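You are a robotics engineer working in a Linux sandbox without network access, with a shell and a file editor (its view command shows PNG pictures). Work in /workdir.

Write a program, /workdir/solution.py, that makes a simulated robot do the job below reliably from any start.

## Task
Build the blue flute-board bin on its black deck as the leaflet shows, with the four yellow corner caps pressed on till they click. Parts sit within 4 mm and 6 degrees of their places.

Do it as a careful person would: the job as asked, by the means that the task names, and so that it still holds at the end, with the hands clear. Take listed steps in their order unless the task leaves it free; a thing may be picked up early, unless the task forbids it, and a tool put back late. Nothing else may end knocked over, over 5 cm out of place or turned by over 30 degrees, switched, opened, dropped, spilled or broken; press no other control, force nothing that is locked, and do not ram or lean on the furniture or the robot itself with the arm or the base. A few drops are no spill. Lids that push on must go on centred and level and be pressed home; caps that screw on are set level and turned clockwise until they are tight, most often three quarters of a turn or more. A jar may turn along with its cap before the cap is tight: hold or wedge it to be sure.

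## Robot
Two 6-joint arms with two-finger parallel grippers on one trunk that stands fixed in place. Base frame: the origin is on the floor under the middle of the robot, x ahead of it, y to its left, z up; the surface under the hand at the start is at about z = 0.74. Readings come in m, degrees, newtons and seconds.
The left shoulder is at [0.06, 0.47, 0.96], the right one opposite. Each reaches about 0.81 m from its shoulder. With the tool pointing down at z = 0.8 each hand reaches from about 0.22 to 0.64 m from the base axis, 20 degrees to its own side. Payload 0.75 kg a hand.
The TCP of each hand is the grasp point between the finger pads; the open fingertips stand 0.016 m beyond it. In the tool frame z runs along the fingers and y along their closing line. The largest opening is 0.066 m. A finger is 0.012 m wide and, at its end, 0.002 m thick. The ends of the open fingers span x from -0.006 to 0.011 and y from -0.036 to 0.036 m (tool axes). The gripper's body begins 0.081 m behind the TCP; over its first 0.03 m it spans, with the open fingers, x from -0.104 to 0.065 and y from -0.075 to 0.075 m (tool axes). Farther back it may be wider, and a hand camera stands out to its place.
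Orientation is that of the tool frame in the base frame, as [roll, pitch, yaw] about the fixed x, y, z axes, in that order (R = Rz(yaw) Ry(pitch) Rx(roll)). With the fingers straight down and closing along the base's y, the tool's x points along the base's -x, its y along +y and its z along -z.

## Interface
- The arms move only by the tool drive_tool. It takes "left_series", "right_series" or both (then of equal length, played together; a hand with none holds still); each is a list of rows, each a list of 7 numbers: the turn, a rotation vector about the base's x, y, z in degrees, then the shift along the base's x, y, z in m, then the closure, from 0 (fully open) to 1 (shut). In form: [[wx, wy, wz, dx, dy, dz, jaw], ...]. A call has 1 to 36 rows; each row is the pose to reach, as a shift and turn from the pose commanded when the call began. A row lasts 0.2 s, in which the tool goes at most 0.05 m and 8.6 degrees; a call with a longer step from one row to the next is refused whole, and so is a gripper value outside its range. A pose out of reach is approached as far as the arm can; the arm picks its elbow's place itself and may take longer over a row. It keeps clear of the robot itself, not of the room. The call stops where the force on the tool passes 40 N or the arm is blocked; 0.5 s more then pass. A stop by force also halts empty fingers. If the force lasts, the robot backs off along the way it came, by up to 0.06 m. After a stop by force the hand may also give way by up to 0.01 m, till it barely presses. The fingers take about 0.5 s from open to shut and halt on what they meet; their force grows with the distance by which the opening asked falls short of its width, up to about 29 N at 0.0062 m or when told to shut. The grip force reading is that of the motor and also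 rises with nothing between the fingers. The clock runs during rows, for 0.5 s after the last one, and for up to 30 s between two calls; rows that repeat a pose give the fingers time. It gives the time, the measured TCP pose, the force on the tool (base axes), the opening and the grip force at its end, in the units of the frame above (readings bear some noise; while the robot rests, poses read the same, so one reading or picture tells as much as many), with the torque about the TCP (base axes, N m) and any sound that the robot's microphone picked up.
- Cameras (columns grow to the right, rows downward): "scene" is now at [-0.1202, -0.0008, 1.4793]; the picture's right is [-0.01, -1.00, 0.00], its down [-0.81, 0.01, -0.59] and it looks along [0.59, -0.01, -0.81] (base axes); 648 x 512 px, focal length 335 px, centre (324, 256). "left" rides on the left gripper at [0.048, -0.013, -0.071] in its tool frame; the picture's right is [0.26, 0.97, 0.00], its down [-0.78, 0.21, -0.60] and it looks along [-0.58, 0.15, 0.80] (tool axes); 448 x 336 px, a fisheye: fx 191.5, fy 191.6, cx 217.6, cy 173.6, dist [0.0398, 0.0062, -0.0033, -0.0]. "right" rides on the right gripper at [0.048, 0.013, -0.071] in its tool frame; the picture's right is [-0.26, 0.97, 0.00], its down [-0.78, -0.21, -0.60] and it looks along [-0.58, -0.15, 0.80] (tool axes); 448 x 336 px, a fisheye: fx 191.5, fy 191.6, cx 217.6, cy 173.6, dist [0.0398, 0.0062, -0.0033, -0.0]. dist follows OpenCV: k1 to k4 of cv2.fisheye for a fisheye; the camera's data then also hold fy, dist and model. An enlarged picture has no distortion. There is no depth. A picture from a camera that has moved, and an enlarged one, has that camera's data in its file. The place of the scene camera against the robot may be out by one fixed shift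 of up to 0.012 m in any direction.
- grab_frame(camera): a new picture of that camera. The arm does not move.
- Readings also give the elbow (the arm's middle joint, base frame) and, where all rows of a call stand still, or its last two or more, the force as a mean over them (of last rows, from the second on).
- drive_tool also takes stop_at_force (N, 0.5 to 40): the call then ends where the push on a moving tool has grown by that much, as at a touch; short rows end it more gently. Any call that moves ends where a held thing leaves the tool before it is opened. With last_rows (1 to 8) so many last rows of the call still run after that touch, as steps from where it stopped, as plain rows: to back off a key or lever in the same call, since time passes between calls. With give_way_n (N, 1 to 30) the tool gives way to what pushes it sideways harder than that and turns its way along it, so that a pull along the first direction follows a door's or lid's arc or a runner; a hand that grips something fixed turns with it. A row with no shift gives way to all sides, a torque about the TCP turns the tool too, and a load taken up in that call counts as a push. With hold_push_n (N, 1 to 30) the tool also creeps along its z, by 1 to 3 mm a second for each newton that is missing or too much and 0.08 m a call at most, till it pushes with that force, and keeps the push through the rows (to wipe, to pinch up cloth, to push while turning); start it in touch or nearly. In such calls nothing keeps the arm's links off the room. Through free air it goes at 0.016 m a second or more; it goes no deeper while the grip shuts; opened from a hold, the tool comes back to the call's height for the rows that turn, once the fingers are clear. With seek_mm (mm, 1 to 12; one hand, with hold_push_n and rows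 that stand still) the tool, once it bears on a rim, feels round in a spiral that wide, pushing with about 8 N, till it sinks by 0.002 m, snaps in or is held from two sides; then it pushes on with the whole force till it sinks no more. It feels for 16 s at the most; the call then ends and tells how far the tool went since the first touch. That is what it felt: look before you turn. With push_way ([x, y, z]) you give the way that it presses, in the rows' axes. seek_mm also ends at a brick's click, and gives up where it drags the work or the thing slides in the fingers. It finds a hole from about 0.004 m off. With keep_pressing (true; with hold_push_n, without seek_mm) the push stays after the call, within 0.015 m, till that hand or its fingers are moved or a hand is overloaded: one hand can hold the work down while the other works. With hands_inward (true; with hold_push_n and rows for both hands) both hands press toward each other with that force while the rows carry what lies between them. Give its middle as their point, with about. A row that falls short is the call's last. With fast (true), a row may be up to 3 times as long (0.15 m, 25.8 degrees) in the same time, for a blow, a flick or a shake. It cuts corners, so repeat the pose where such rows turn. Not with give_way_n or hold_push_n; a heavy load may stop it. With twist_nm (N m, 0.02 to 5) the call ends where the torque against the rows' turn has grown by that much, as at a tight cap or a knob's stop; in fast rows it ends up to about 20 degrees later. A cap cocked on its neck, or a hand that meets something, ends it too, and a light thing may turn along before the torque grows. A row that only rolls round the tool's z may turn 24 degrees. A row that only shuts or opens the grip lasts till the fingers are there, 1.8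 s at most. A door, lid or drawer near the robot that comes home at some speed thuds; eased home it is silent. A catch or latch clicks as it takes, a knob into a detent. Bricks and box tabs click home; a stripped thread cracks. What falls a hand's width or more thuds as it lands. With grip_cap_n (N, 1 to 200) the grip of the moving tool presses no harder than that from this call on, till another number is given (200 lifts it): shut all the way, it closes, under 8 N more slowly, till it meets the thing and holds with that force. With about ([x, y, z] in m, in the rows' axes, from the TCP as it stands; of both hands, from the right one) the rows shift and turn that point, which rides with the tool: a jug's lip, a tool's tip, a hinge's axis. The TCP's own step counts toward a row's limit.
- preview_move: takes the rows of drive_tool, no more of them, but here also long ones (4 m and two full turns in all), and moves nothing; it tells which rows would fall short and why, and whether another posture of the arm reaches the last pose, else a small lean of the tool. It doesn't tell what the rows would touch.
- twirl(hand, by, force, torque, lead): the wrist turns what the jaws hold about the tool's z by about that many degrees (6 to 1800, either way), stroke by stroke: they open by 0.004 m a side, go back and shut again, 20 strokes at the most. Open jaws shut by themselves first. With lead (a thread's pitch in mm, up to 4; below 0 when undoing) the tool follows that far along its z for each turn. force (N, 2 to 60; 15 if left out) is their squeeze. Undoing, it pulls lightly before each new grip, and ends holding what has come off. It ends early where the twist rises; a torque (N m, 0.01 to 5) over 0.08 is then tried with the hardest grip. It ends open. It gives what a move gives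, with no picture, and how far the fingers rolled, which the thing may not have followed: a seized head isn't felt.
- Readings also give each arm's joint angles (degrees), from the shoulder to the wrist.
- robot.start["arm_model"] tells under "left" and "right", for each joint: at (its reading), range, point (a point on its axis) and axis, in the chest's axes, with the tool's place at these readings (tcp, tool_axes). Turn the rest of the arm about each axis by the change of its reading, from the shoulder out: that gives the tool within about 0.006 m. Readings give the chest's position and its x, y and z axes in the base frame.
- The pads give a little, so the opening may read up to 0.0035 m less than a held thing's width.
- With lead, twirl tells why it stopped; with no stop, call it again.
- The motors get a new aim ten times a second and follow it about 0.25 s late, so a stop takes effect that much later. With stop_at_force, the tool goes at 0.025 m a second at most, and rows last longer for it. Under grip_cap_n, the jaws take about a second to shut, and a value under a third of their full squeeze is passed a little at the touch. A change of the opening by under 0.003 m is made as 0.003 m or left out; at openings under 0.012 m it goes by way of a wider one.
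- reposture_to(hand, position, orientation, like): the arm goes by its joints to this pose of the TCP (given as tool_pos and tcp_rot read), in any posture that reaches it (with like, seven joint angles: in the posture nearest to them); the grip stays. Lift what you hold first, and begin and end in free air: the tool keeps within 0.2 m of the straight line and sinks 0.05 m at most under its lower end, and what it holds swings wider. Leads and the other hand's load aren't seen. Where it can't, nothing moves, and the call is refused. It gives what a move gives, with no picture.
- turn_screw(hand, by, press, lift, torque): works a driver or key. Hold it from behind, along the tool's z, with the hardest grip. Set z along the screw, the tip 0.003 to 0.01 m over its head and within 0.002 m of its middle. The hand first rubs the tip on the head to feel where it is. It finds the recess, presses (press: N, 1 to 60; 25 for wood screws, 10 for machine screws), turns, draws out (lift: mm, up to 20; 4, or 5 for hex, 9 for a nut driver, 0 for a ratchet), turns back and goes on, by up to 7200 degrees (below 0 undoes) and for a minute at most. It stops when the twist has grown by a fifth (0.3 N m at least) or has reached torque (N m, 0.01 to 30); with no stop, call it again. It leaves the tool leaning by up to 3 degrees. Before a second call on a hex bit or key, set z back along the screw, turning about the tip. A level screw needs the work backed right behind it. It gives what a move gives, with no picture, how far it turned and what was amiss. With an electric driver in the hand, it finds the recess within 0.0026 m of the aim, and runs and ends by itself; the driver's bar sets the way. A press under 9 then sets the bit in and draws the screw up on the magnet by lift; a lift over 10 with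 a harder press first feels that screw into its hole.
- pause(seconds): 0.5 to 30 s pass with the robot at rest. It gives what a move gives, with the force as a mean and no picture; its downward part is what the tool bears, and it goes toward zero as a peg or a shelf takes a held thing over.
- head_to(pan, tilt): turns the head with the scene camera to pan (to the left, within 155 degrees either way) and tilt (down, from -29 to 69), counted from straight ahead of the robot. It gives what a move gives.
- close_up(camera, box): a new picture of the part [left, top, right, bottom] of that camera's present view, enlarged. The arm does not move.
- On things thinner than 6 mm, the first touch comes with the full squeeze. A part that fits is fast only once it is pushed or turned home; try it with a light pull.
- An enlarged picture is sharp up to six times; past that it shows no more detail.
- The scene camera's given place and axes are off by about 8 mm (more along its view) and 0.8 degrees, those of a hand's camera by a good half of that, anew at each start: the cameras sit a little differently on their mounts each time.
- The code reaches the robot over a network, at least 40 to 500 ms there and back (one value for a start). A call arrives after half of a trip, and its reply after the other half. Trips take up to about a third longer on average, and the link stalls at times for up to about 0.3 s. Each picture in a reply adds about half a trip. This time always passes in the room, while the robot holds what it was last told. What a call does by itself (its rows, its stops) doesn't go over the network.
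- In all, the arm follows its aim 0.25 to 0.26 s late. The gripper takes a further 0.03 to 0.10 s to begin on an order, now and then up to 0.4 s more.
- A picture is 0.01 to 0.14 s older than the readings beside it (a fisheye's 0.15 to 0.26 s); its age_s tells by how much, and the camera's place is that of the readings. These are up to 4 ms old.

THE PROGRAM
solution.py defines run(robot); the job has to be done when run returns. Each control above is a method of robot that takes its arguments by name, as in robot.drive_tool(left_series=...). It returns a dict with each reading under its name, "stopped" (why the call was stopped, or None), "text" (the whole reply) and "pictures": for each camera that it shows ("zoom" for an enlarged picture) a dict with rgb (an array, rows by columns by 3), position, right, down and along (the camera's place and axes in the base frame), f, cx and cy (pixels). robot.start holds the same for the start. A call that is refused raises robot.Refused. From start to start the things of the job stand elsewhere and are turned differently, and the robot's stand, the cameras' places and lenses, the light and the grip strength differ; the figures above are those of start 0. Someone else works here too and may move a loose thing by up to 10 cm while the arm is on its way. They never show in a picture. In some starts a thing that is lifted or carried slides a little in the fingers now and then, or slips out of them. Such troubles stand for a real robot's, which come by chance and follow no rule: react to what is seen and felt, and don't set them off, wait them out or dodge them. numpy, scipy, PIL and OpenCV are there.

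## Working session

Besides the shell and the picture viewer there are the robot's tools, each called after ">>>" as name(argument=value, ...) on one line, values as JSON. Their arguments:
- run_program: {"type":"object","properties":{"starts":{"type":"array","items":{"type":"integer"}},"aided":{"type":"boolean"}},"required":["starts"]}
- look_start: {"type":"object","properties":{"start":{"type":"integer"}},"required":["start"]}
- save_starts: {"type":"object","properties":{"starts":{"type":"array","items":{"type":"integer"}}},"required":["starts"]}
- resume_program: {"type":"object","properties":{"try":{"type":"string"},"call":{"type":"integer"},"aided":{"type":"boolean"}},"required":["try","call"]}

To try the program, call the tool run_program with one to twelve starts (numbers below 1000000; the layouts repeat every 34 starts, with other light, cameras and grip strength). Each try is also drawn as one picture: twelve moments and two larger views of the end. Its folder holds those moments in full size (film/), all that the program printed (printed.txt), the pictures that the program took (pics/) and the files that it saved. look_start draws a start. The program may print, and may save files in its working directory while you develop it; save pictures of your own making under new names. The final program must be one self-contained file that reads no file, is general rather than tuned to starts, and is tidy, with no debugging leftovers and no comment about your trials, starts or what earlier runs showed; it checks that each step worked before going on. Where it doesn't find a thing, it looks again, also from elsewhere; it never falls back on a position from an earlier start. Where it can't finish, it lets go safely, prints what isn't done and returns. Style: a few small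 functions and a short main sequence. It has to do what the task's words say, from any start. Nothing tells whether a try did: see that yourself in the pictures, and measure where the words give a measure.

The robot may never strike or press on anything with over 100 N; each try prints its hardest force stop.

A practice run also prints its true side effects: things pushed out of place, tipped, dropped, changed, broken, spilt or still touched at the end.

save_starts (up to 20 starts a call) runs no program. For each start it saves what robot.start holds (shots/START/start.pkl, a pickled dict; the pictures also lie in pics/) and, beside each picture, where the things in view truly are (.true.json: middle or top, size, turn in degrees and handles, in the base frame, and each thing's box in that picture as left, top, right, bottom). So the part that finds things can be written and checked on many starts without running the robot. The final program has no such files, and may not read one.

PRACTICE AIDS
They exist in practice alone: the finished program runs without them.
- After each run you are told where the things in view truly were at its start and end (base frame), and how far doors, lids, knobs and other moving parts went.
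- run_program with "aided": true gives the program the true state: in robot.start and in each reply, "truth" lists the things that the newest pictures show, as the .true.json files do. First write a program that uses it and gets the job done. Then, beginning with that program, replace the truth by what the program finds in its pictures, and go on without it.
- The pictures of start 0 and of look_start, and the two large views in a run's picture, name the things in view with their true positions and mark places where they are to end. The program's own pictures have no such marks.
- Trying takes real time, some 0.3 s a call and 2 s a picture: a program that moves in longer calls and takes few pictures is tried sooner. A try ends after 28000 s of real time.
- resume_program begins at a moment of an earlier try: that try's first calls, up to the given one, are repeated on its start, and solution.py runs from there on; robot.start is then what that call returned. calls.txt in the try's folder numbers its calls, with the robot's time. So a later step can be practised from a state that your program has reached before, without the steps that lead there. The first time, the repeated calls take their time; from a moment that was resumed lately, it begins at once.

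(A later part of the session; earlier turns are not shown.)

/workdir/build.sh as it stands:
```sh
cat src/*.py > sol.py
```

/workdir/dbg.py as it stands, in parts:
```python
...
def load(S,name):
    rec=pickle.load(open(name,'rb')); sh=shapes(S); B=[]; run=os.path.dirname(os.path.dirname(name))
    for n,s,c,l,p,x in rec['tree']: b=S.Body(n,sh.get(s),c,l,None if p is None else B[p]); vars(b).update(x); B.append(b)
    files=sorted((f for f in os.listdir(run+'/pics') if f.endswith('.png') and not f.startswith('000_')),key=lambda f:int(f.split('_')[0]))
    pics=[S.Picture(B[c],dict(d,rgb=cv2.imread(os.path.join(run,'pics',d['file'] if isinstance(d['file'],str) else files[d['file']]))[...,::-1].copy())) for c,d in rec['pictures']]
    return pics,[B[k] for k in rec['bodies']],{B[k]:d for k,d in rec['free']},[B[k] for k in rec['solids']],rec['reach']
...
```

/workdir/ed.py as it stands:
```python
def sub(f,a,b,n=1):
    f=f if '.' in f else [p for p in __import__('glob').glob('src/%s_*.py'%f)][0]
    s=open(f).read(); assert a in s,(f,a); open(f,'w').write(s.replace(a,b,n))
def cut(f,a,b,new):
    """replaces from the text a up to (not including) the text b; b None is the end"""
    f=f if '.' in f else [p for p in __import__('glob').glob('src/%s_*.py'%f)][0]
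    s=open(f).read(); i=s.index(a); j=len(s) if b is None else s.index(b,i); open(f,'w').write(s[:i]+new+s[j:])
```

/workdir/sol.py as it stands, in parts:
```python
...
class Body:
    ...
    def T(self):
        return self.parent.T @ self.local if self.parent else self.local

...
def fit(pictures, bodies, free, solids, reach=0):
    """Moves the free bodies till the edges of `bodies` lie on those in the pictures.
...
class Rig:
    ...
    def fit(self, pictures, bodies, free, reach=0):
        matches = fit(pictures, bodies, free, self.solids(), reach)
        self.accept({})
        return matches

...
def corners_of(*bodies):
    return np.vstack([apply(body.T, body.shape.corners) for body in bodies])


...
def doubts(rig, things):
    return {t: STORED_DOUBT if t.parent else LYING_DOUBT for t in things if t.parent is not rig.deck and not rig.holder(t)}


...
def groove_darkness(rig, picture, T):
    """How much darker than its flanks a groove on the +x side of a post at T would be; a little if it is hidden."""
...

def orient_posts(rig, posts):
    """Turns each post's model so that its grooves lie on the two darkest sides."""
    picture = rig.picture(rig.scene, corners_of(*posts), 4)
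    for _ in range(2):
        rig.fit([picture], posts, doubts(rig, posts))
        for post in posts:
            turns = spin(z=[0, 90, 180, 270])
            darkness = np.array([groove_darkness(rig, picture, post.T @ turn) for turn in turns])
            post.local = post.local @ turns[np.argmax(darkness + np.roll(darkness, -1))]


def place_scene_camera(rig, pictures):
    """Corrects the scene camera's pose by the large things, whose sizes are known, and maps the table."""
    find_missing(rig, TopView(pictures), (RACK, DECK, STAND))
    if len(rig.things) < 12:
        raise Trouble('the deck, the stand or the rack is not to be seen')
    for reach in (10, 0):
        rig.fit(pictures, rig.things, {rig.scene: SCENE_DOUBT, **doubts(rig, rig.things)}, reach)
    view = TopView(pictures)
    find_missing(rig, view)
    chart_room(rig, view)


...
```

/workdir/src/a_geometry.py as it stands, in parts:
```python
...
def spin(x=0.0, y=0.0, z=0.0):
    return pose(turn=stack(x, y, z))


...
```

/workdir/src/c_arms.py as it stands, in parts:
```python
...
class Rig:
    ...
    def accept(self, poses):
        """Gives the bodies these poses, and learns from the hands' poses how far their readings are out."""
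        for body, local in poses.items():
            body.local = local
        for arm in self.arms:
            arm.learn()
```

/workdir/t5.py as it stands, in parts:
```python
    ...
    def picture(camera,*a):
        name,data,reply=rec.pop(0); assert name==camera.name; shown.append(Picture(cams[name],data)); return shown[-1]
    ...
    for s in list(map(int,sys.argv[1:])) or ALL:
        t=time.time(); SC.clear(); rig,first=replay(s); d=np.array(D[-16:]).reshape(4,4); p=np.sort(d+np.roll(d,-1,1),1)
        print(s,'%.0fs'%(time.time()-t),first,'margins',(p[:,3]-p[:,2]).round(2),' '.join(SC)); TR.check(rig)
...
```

```bash
cd /workdir && cat t5.py && python - <<'EOF'
from ed import *
cut('f','def orient_posts','def place_scene_camera','''def orient_posts(rig, picture, posts):
    """Turns each post's model so that its grooves lie on the two darkest sides; tells whether any had to be turned."""
    first, tried = {post: post.local for post in posts}, {post: [] for post in posts}
    for angle in (0, 90, 180, 270):
        rig.accept({post: first[post] @ spin(z=angle) for post in posts})
        rig.fit([picture], posts, doubts(rig, posts))
        for post in posts:
            tried[post].append((sum(groove_darkness(rig, picture, post.T @ spin(z=a)) for a in (0, 90)), angle, post.local))
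    best = {post: max(tried[post]) for post in posts}
    rig.accept({post: best[post][2] for post in posts})
    return any(angle for _, angle, _ in best.values())


''')
sub('f',"orient_posts(rig, posts)","orient_posts(rig, rig.picture(rig.scene, corners_of(*posts), 4), posts)")
sub('t5.py',"p=np.sort(d+np.roll(d,-1,1),1)","p=np.sort(np.array(D[-32:]).reshape(4,4,2).sum(2).T,1)")
EOF
sh build.sh; python t5.py 2>&1 | grep -v false | cut -c1-150
cat > t10.py <<'EOF'
import sys,glob,pickle,numpy as np,sol as S,dbg
for run in sys.argv[1:]:
    for f in sorted(glob.glob(f'runs/{run}*/ov/*.pkl')):
        r=pickle.load(open(f,'rb')); T=r['tree']; b=T[r['bodies'][0]]
        if len(r['pictures'])==3 and b[0]=='post' and T[b[4]][0]=='stand' and r['reach']==8:
            pics,bodies,free,solids,reach=dbg.load(S,f); S.fit(pics,bodies,free,solids,reach)
            class R: solids=staticmethod(lambda:solids)
            print(f,[[round(S.groove_darkness(R,p,bodies[0].T@S.spin(z=a)),2) for a in (0,90,180,270)] for p in pics[1:]])
EOF
python t10.py 019 | sed 's/np.float64//g'
```

```text
"""replays the recorded surveys"""
import os
os.environ['OMP_NUM_THREADS']=os.environ['OPENBLAS_NUM_THREADS']='1'
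import dbg,sol as S,numpy as np,cv2,pickle,time,glob,json,sys,trace_run as TR
from sol import *
ALL=[0,1,3,5,6,8,9,12,16,17,18,19]
S.Rig.clicked=False
def state(run,call='*'):
    names=dbg.named(S); names['robot']=None
    class Un(pickle.Unpickler):
        def persistent_load(s,k): return names[k]
    return Un(open(glob.glob(f'runs/{run}/state_{call}.pkl')[0],'rb')).load()
def replay(s,hands=True):
    rig=state(f'018_start{s}'); rec=pickle.load(open(f'runs/018_start{s}/survey.pkl','rb'))
    class R: truth=json.load(open(f'shots/{s}/pics/000_scene.true.json'))['things']
    rig.robot=R; cams={'scene':rig.scene,'left':rig.left.camera,'right':rig.right.camera}; shown=[]
    def picture(camera,*a):
        name,data,reply=rec.pop(0); assert name==camera.name; shown.append(Picture(cams[name],data)); return shown[-1]
    rig.picture=picture; parked=rec[0][2]; survey(rig); first=[k.name for k in missing(rig)]
    while rec and hands and missing(rig):
        name,_,reply=rec[0]; rig.take(reply); arm=getattr(rig,name); seek_from_hand(arm) if hasattr(S,'seek_from_hand') else find_missing(rig,TopView([get_bearings(arm)]))
    rig.take(parked); rig.shown=shown
    return rig,first
if __name__=='__main__':
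    TR.log=lambda *a:print('   ',*a)
    g0=S.groove_darkness; D=[]
    def g(*a): D.append(g0(*a)); return D[-1]
    S.groove_darkness=g
    s0=TopView.search; SC=[]
    def se(self,ev,group,*a): r=s0(self,ev,group,*a); SC.extend(['%s%.2f'%(group[0].name[:2],r[0])]*int(a[-1]!=130)); return r
    TopView.search=se
    for s in list(map(int,sys.argv[1:])) or ALL:
        t=time.time(); SC.clear(); rig,first=replay(s); d=np.array(D[-16:]).reshape(4,4); p=np.sort(d+np.roll(d,-1,1),1)
        print(s,'%.0fs'%(time.time()-t),first,'margins',(p[:,3]-p[:,2]).round(2),' '.join(SC)); TR.check(rig)
        SC.clear(); c=dict(COUNTS); COUNTS[CAP]+=1; COUNTS[CHANNEL]+=1; find_missing(rig,TopView(rig.shown[:3])); COUNTS.update(c); print('      false',SC)
0 13s [] margins [0.08 0.07 0.07 0.06] ra0.77 de0.94 st0.79 ca0.84 ca0.80 ca0.80 ca0.42 ch0.81 ch0.73
1 12s ['cap'] margins [0.07 0.07 0.07 0.07] ra0.79 de0.93 st0.83 ca0.83 ca0.80 ca0.80 ca0.22 ch0.79 ch0.71 ca0.22 ca0.52
3 11s [] margins [0.07 0.06 0.06 0.07] ra0.78 de0.93 st0.82 ca0.85 ca0.82 ca0.80 ca0.79 ch0.74 ch0.68
5 12s [] margins [0.07 0.08 0.06 0.07] ra0.74 de0.94 st0.82 ca0.85 ca0.81 ca0.82 ca0.82 ch0.79 ch0.74
6 13s ['cap'] margins [0.06 0.07 0.07 0.07] ra0.62 de0.81 st0.82 ca0.85 ca0.80 ca0.80 ca0.23 ch0.81 ch0.61 ca0.23 ca0.75
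      DIFFERS ['channel(285,-16,-2) e[9.0, -0.0, -0.0] a-0 tilt0']
8 11s [] margins [0.07 0.07 0.08 0.08] ra0.76 de0.94 st0.84 ca0.84 ca0.81 ca0.82 ca0.83 ch0.77 ch0.83
9 11s [] margins [0.07 0.08 0.07 0.07] ra0.76 de0.92 st0.84 ca0.83 ca0.80 ca0.80 ca0.76 ch0.80 ch0.72
12 13s [] margins [0.07 0.06 0.07 0.07] ra0.77 de0.90 st0.79 ca0.84 ca0.83 ca0.80 ca0.82 ch0.78 ch0.79
16 14s [] margins [0.07 0.07 0.06 0.07] ra0.79 de0.91 st0.76 ca0.84 ca0.81 ca0.82 ca0.64 ch0.80 ch0.78
17 12s [] margins [0.06 0.07 0.07 0.07] ra0.78 de0.92 st0.80 ca0.85 ca0.84 ca0.84 ca0.47 ch0.82 ch0.54
      DIFFERS ['channel(605,-88,-82) e[2.0, -16.0, -0.0] a0 tilt0']
18 16s ['cap'] margins [0.07 0.07 0.06 0.07] ra0.68 de0.85 st0.72 ca0.84 ca0.80 ca0.83 ca0.36 ch0.82 ch0.75 ca0.36 ca0.23 ca0.00 ca0.40 ca0.41
      DIFFERS ['cap(658,-166,-176) e[4.0, -1.0, 0.0] a-0 tilt0']
19 14s [] margins [0.06 0.06 0.07 0.06] ra0.79 de0.91 st0.78 ca0.85 ca0.82 ca0.82 ca0.79 ch0.72 ch0.68
runs/019_start1/ov/011.pkl [[(0.08), (0.13), (-0.02), (0.01)], [(0.08), (0.05), (-0.01), (0.02)]]
runs/019_start1/ov/029.pkl [[(0.35), (0.08), (0.06), (-0.02)], [(0.45), (0.08), (0.01), (-0.02)]]
runs/019_start2/ov/011.pkl [[(0.06), (0.21), (0.01), (-0.03)], [(0.08), (0.2), (0.0), (-0.03)]]
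runs/019_start2/ov/033.pkl [[(0.02), (0.14), (0.0), (-0.03)], [(0.08), (0.27), (0.01), (-0.01)]]
runs/019_start2/ov/061.pkl [[(0.32), (0.07), (0.01), (0.0)], [(0.35), (0.08), (0.03), (0.01)]]
runs/019_start2/ov/080.pkl [[(0.32), (0.31), (0.08), (-0.01)], [(0.39), (0.08), (0.03), (-0.01)]]
```

>>> run_program(starts=[0,1,3,5], aided=true)

```text
start 0: the program ran to its end; ended at 745 s after 771 calls; force stops 0; side effects: none; picture: runs/028_start0/film.png
truly, at the start (base frame, m): bin deck middle [0.354, 0.103, 0.754], turned -59.0 degrees; grooved corner post middle [0.603, -0.093, 0.806], turned -101.0 degrees; grooved corner post middle [0.593, -0.147, 0.806], turned -11.0 degrees; grooved corner post middle [0.583, -0.201, 0.806], turned -101.0 degrees; grooved corner post middle [0.573, -0.255, 0.806], turned -11.0 degrees; long bin wall middle [0.559, 0.383, 0.791], turned -104.0 degrees; edge channel middle [0.494, -0.187, 0.748], turned -90.0 degrees; long bin wall middle [0.608, 0.371, 0.791], turned -104.0 degrees; edge channel middle [0.367, -0.362, 0.748], turned 153.0 degrees; short bin wall middle [0.414, 0.421, 0.793], turned -104.0 degrees; short bin wall middle [0.462, 0.408, 0.793], turned -104.0 degrees; short bin wall middle [0.511, 0.396, 0.793], turned -104.0 degrees; corner cap middle [0.568, 0.051, 0.748], turned -56.0 degrees; corner cap middle [0.309, -0.13, 0.748], turned 13.0 degrees; corner cap middle [0.365, -0.272, 0.748], turned -27.0 degrees; corner cap middle [0.23, -0.082, 0.748], turned 13.0 degrees
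truly, at the end (base frame, m): bin deck middle [0.388, 0.048, 0.754], turned 79.0 degrees; grooved corner post middle [0.338, 0.159, 0.806], turned -101.0 degrees; grooved corner post middle [0.438, -0.064, 0.806], turned 79.0 degrees; grooved corner post middle [0.3, -0.038, 0.806], turned -11.0 degrees; grooved corner post middle [0.475, 0.133, 0.806], turned 169.0 degrees; long bin wall middle [0.457, 0.034, 0.811], turned -101.0 degrees; edge channel middle [0.494, -0.187, 0.748], turned -90.0 degrees; long bin wall middle [0.319, 0.061, 0.811], turned -101.0 degrees; edge channel middle [0.367, -0.362, 0.748], turned 153.0 degrees; short bin wall middle [0.409, 0.422, 0.793], turned -104.0 degrees; short bin wall middle [0.37, -0.051, 0.813], turned 169.0 degrees; short bin wall middle [0.406, 0.147, 0.813], turned 169.0 degrees; corner cap middle [0.568, 0.051, 0.748], turned -56.0 degrees; corner cap middle [0.309, -0.13, 0.748], turned 13.0 degrees; corner cap middle [0.365, -0.272, 0.748], turned -27.0 degrees; corner cap middle [0.23, -0.082, 0.748], turned 13.0 degrees
Trouble: the post stands off its seat
Trouble: the divider is not between the fingers
Trouble: the divider is not between the fingers
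Trouble: the divider is not where it was
Not finished. Still to be set: 1 divider, 2 channel, 4 cap

start 1: the program ran to its end; ended at 1050 s after 1073 calls; force stops 0; side effects: none; picture: runs/028_start1/film.png
truly, at the start (base frame, m): bin deck middle [0.426, 0.118, 0.754], turned -37.0 degrees; grooved corner post middle [0.437, -0.184, 0.806], turned -107.0 degrees; grooved corner post middle [0.421, -0.236, 0.806], turned -17.0 degrees; grooved corner post middle [0.406, -0.289, 0.806], turned -107.0 degrees; grooved corner post middle [0.39, -0.342, 0.806], turned -17.0 degrees; long bin wall middle [0.389, 0.394, 0.791], turned -71.0 degrees; edge channel middle [0.301, -0.326, 0.748], turned 86.0 degrees; long bin wall middle [0.436, 0.411, 0.791], turned -71.0 degrees; edge channel middle [0.437, -0.442, 0.748], turned -162.0 degrees; short bin wall middle [0.248, 0.344, 0.793], turned -71.0 degrees; short bin wall middle [0.295, 0.361, 0.793], turned -71.0 degrees; short bin wall middle [0.342, 0.377, 0.793], turned -71.0 degrees; corner cap middle [0.245, 0.177, 0.748], turned -55.0 degrees; corner cap middle [0.209, -0.139, 0.748], turned -96.0 degrees; corner cap middle [0.313, -0.164, 0.748], turned 68.0 degrees; corner cap middle [0.53, -0.125, 0.748], turned -136.0 degrees
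truly, at the end (base frame, m): bin deck middle [0.38, 0.002, 0.754], turned -138.0 degrees; grooved corner post middle [0.408, 0.12, 0.806], turned -138.0 degrees; grooved corner post middle [0.259, -0.013, 0.806], turned -48.0 degrees; grooved corner post middle [0.352, -0.118, 0.806], turned 42.0 degrees; grooved corner post middle [0.501, 0.016, 0.806], turned 132.0 degrees; long bin wall middle [0.333, 0.054, 0.811], turned 42.0 degrees; edge channel middle [0.332, 0.053, 0.85], turned 42.0 degrees; long bin wall middle [0.426, -0.051, 0.811], turned 42.0 degrees; edge channel middle [0.426, -0.052, 0.85], turned -138.0 degrees; short bin wall middle [0.379, 0.002, 0.791], turned -48.0 degrees; short bin wall middle [0.455, 0.068, 0.813], turned -48.0 degrees; short bin wall middle [0.306, -0.066, 0.813], turned -48.0 degrees; corner cap middle [0.259, -0.013, 0.866], turned -135.0 degrees; corner cap middle [0.501, 0.016, 0.866], turned 124.0 degrees; corner cap middle [0.408, 0.12, 0.866], turned -17.0 degrees; corner cap middle [0.352, -0.118, 0.866], turned -115.0 degrees
Trouble: the long wall is not between the fingers
The bin is built.

start 3: the program ran to its end; ended at 445 s after 376 calls; force stops 0; side effects: none; picture: runs/028_start3/film.png
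truly, at the start (base frame, m): bin deck middle [0.461, 0.038, 0.754], turned -4.0 degrees; grooved corner post middle [0.59, -0.194, 0.806], turned -89.0 degrees; grooved corner post middle [0.591, -0.249, 0.806], turned 1.0 degrees; grooved corner post middle [0.593, -0.304, 0.806], turned -89.0 degrees; grooved corner post middle [0.594, -0.359, 0.806], turned 1.0 degrees; long bin wall middle [0.479, 0.308, 0.791], turned -100.0 degrees; edge channel middle [0.491, -0.316, 0.748], turned 84.0 degrees; long bin wall middle [0.528, 0.299, 0.791], turned -100.0 degrees; edge channel middle [0.555, -0.488, 0.748], turned -29.0 degrees; short bin wall middle [0.331, 0.334, 0.793], turned -100.0 degrees; short bin wall middle [0.381, 0.325, 0.793], turned -100.0 degrees; short bin wall middle [0.43, 0.317, 0.793], turned -100.0 degrees; corner cap middle [0.255, 0.087, 0.748], turned -88.0 degrees; corner cap middle [0.262, -0.043, 0.748], turned 177.0 degrees; corner cap middle [0.383, -0.186, 0.748], turned 84.0 degrees; corner cap middle [0.512, -0.101, 0.748], turned -179.0 degrees
truly, at the end (base frame, m): bin deck middle [0.442, 0.026, 0.754], turned 25.0 degrees; grooved corner post middle [0.59, -0.194, 0.806], turned -89.0 degrees; grooved corner post middle [0.381, -0.08, 0.806], turned 25.0 degrees; grooved corner post middle [0.562, 0.006, 0.806], turned 116.0 degrees; grooved corner post middle [0.502, 0.133, 0.806], turned -155.0 degrees; long bin wall middle [0.479, 0.308, 0.791], turned -100.0 degrees; edge channel middle [0.491, -0.316, 0.748], turned 84.0 degrees; long bin wall middle [0.528, 0.299, 0.791], turned -100.0 degrees; edge channel middle [0.555, -0.488, 0.748], turned -29.0 degrees; short bin wall middle [0.331, 0.334, 0.793], turned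 -100.0 degrees; short bin wall middle [0.381, 0.325, 0.793], turned -100.0 degrees; short bin wall middle [0.43, 0.317, 0.793], turned -100.0 degrees; corner cap middle [0.255, 0.087, 0.748], turned -88.0 degrees; corner cap middle [0.262, -0.043, 0.748], turned 177.0 degrees; corner cap middle [0.383, -0.186, 0.748], turned 84.0 degrees; corner cap middle [0.512, -0.101, 0.748], turned -179.0 degrees
Trouble: the post is not between the fingers
Trouble: the post is not between the fingers
Trouble: the post is not between the fingers
Trouble: the post is not between the fingers
Not finished. Still to be set: 1 post, 2 long wall, 2 short wall, 1 divider, 2 channel, 4 cap

start 5: the program ran to its end; ended at 1153 s after 1207 calls; force stops 0; side effects: none; picture: runs/028_start5/film.png
truly, at the start (base frame, m): bin deck middle [0.436, 0.137, 0.754], turned -9.0 degrees; grooved corner post middle [0.677, -0.114, 0.806], turned -96.0 degrees; grooved corner post middle [0.672, -0.169, 0.806], turned -6.0 degrees; grooved corner post middle [0.666, -0.224, 0.806], turned -96.0 degrees; grooved corner post middle [0.66, -0.278, 0.806], turned -6.0 degrees; long bin wall middle [0.653, 0.391, 0.791], turned -81.0 degrees; edge channel middle [0.51, -0.147, 0.748], turned -92.0 degrees; long bin wall middle [0.702, 0.399, 0.791], turned -81.0 degrees; edge channel middle [0.368, -0.151, 0.748], turned 65.0 degrees; short bin wall middle [0.504, 0.369, 0.793], turned -81.0 degrees; short bin wall middle [0.554, 0.376, 0.793], turned -81.0 degrees; short bin wall middle [0.603, 0.384, 0.793], turned -81.0 degrees; corner cap middle [0.454, -0.032, 0.748], turned -44.0 degrees; corner cap middle [0.46, -0.15, 0.748], turned -8.0 degrees; corner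 cap middle [0.45, -0.365, 0.748], turned -80.0 degrees; corner cap middle [0.644, 0.13, 0.748], turned 80.0 degrees
truly, at the end (base frame, m): bin deck middle [0.449, 0.099, 0.754], turned 20.0 degrees; grooved corner post middle [0.331, 0.132, 0.806], turned -70.0 degrees; grooved corner post middle [0.519, 0.199, 0.806], turned -160.0 degrees; grooved corner post middle [0.378, 0.0, 0.806], turned 20.0 degrees; grooved corner post middle [0.566, 0.067, 0.806], turned 110.0 degrees; long bin wall middle [0.425, 0.165, 0.811], turned 20.0 degrees; edge channel middle [0.472, 0.033, 0.85], turned -160.0 degrees; long bin wall middle [0.472, 0.033, 0.811], turned 20.0 degrees; edge channel middle [0.425, 0.165, 0.85], turned -160.0 degrees; short bin wall middle [0.448, 0.101, 0.791], turned -70.0 degrees; short bin wall middle [0.355, 0.065, 0.813], turned -71.0 degrees; short bin wall middle [0.542, 0.133, 0.813], turned -70.0 degrees; corner cap middle [0.331, 0.132, 0.866], turned -66.0 degrees; corner cap middle [0.378, 0.0, 0.866], turned -15.0 degrees; corner cap middle [0.566, 0.067, 0.866], turned 63.0 degrees; corner cap middle [0.519, 0.199, 0.866], turned 77.0 degrees
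Trouble: the post does not enter its seat
Trouble: the long wall is not between the fingers
The bin is built.
```

```bash
cd /workdir && for s in 0 1 3 5; do echo "== $s"; grep -v 'fit#\|offset\|SURVEY\|press\|seated' runs/028_start$s/log.txt | sed 's/^\[\([0-9]*\) \([0-9]*\)s\] */\1 /; s/, / /g; s/joints.*//' | cut -c1-130 | grep -v "^[0-9]* INSERT"; tail -1 runs/028_start$s/log.txt | cut -c1-20; done
```

```text
== 0
14 TAKE right post (583,-247,-10) lean 10 head -10 tilt 0 cost 0.0
87 DRAG right post (355,-14,33) lean 10 head 33 tilt 0 cost 0.0 (360,108,123) -> (390,50,171) 7
119 TAKE right post (592,-193,-99) lean 20 head -9 tilt 0 cost 0.7
189 TROUBLE the post stands off its seat
197 DIFFERS ['post(273,-1,-12) e[-4.0 -0.0 3.0] a0 tilt0']
197 TAKE left post (276,0,-11) lean 10 head -11 tilt 0 cost 0.0
276 DIFFERS ['cap(230,-82,13) e[5.0 -1.0 0.0] a-0 tilt0']
276 TAKE right post (601,-139,-9) lean 30 head -9 tilt 0 cost 1.6
341 DRAG left post (303,140,-101) lean 10 head -101 tilt 0 cost 0.0 (389,53,169) -> (390,50,-99) 11
369 TAKE right post (609,-84,-100) lean 45 head 80 tilt 0 cost 3.1
441 TAKE left long wall (607,379,-103) lean 10 head -103 tilt 0 cost 0.5
506 TAKE left long wall (557,391,-103) lean 20 head -103 tilt 0 cost 1.4
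564 DIFFERS ['short wall(511,396,-104) e[3.0 3.0 -0.0] a0 tilt0']
564 TAKE left short wall (513,405,-103) lean 10 head 77 tilt 0 cost 0.5
616 TAKE left short wall (461,414,-103) lean 30 head 77 tilt 0 cost 2.6
708 TAKE left divider (412,426,-103) lean 10 head 77 tilt 0 cost 0.6
727 TROUBLE the divider is not between the fingers
734 TAKE left divider (412,425,-103) lean 10 head 77 tilt 0 cost 0.6
753 TROUBLE the divider is not between the fingers
760 DIFFERS ['short wall(409,422,-104) e[4.0 -0.0 -1.0] a0 tilt7']
760 TAKE left divider (413,426,-103) lean 10 head 77 tilt 0 cost 0.6
767 TROUBLE the divider is not where it was
[767 766s] TROUBLE t
== 1
12 DIFFERS ['cap(209,-139,-96) e[104.0 -26.0 -0.0] a0 tilt0']
16 TAKE right post (409,-248,-18) lean 20 head -18 tilt 0 cost 0.7
89 TAKE right post (425,-194,-108) lean 20 head -18 tilt 0 cost 0.7
171 DRAG left post (296,111,-37) lean 10 head 53 tilt 0 cost 0.0 (418,108,143) -> (354,14,-9) 18
202 TAKE right post (393,-299,-107) lean 10 head -17 tilt 0 cost 0.0
263 TAKE right post (377,-352,-17) lean 10 head -17 tilt 0 cost 0.1
337 TAKE left long wall (381,384,-70) lean 10 head -71 tilt 0 cost 0.0
402 TAKE left long wall (427,400,-71) lean 20 head -71 tilt 0 cost 1.0
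472 TAKE left short wall (333,368,-71) lean 10 head -71 tilt 0 cost 0.1
530 TAKE left short wall (286,352,-71) lean 20 head -71 tilt 0 cost 1.8
586 TAKE left divider (239,336,-71) lean 10 head -71 tilt 0 cost 0.3
659 TAKE right channel (426,-454,18) lean 10 head 18 tilt 0 cost 0.9
723 DRAG right long wall (346,-49,-7) lean 10 head -7 tilt 0 cost 0.0 (355,20,-7) -> (372,-4,45) 7
744 TROUBLE the long wall is not between the fingers
751 DRAG left short wall (256,33,-97) lean 10 head -97 tilt 0 cost 0.0 (355,20,-7) -> (372,-4,45) 7
780 TAKE right channel (290,-337,85) lean 10 head 85 tilt 0 cost 1.1
838 TAKE right cap (520,-136,22) lean 10 head 22 tilt 0 cost 0.0
885 says ['heard: snap']
895 TAKE left cap (235,168,32) lean 0 head 2 tilt 0 cost 0.8
945 says ['heard: snap']
956 TAKE right cap (198,-149,2) lean 30 head -178 tilt 0 cost 3.2
1004 says ['heard: snap']
1014 TAKE right cap (302,-175,7) lean 40 head 127 tilt 0 cost 3.7
1063 says ['heard: snap']
[1073 1079s] fit#285
== 3
12 TAKE right post (598,-266,2) lean 10 head 2 tilt 0 cost 0.0
69 DRAG left post (362,-44,-4) lean 10 head -4 tilt 0 cost 0.0 (466,20,176) -> (426,50,72) 13
107 TAKE right post (599,-320,-88) lean 10 head 2 tilt 0 cost 0.0
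167 TAKE right post (601,-375,2) lean 10 head 2 tilt 0 cost 0.0
235 DRAG left deck (420,48,74) lean 10 head -106 tilt 0 cost 0.0 (420,48,74) -> (444,14,-153) 16
267 DIFFERS ['post(562,6,116) e[-60.0 127.0 0.0] a89 tilt0']
267 DRAG left post (327,28,-64) lean 10 head 26 tilt 0 cost 0.0 (447,8,26) -> (426,32,-81) 13
289 TROUBLE the post is not between the fingers
297 DIFFERS ['post(562,6,116) e[-60.0 127.0 1.0] a89 tilt0']
297 DRAG left post (327,28,-64) lean 10 head 26 tilt 0 cost 0.0 (447,8,26) -> (408,32,-81) 13
316 TROUBLE the post is not between the fingers
324 DIFFERS ['post(562,6,116) e[-60.0 127.0 1.0] a89 tilt0']
324 DRAG left post (327,28,-64) lean 10 head 26 tilt 0 cost 0.0 (447,8,26) -> (408,32,-81) 13
344 TROUBLE the post is not between the fingers
352 DIFFERS ['post(562,6,116) e[-60.0 127.0 1.0] a89 tilt0']
352 DRAG left post (327,28,-64) lean 10 head 26 tilt 0 cost 0.0 (447,8,26) -> (426,32,-81) 13
372 TROUBLE the post is not between the fingers
[372 406s] TROUBLE t
== 5
12 TAKE right post (683,-212,-95) lean 45 head -5 tilt 0 cost 2.4
107 TROUBLE the post does not enter its seat
114 DIFFERS ['post(232,-569,-70) e[-6.0 -8.0 -8.0] a2 tilt44']
181 DRAG left post (339,88,-8) lean 10 head -8 tilt 0 cost 0.0 (448,144,172) -> (408,158,90) 10
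210 TAKE right post (678,-267,-5) lean 30 head -5 tilt 0 cost 1.3
277 TAKE right post (688,-158,-6) lean 45 head -6 tilt 0 cost 2.8
340 DRAG left post (342,258,-87) lean 10 head -87 tilt 0 cost 0.0 (418,162,93) -> (462,122,-162) 13
370 TAKE right post (692,-102,-98) lean 60 head -8 tilt 0 cost 5.3
433 TAKE left long wall (665,402,-80) lean 10 head -80 tilt -6 cost 2.2
490 DIFFERS ['long wall(705,400,-81) e[2.0 1.0 1.0] a1 tilt7' 'short wall(507,367,-81) e[1.0 0.0 1.0] a1 tilt6' 'short wall(606,38
490 TAKE left long wall (720,413,-79) lean 30 head -79 tilt -18 cost 6.6
552 DIFFERS ['short wall(572,365,-71) e[9.0 -3.0 0.0] a-1 tilt5' 'short wall(623,370,-71) e[-2.0 -0.0 -0.0] a-0 tilt6']
552 TAKE left short wall (592,371,-71) lean 10 head -71 tilt 0 cost 0.0
615 DIFFERS ['short wall(529,342,-71) e[4.0 2.0 0.0] a-0 tilt0' 'short wall(621,370,-71) e[-1.0 -1.0 -0.0] a0 tilt7']
615 TAKE left short wall (635,381,-70) lean 20 head -72 tilt 0 cost 0.7
678 TAKE left divider (545,353,-71) lean 10 head -71 tilt 0 cost 0.0
755 TAKE right channel (527,-138,89) lean 30 head 89 tilt 0 cost 1.7
819 TAKE left channel (385,-143,66) lean 30 head -114 tilt -12 cost 5.9
890 TAKE right cap (477,-142,-2) lean 10 head 58 tilt 0 cost 0.0
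939 says ['heard: snap']
949 TAKE right cap (471,-23,12) lean 30 head 102 tilt 0 cost 1.5
996 says ['heard: snap']
1007 TAKE right cap (470,-357,24) lean 48 head -96 tilt 0 cost 4.4
1055 says ['heard: snap']
1065 DRAG left short wall (367,92,-73) lean 10 head -73 tilt 0 cost 0.0 (463,121,-163) -> (462,104,-162) 2
1093 DRAG left long wall (440,176,20) lean 10 head 20 tilt 0 cost 0.0 (464,110,-160) -> (462,104,-162) 2
1109 TROUBLE the long wall is not between the fingers
1116 DRAG left short wall (369,76,-70) lean 10 head -70 tilt 0 cost 0.0 (463,110,-160) -> (462,104,-162) 2
1145 TAKE left cap (659,141,-6) lean 40 head -66 tilt 0 cost 2.8
1197 says ['heard: snap']
[1207 1262s] fit#334
```

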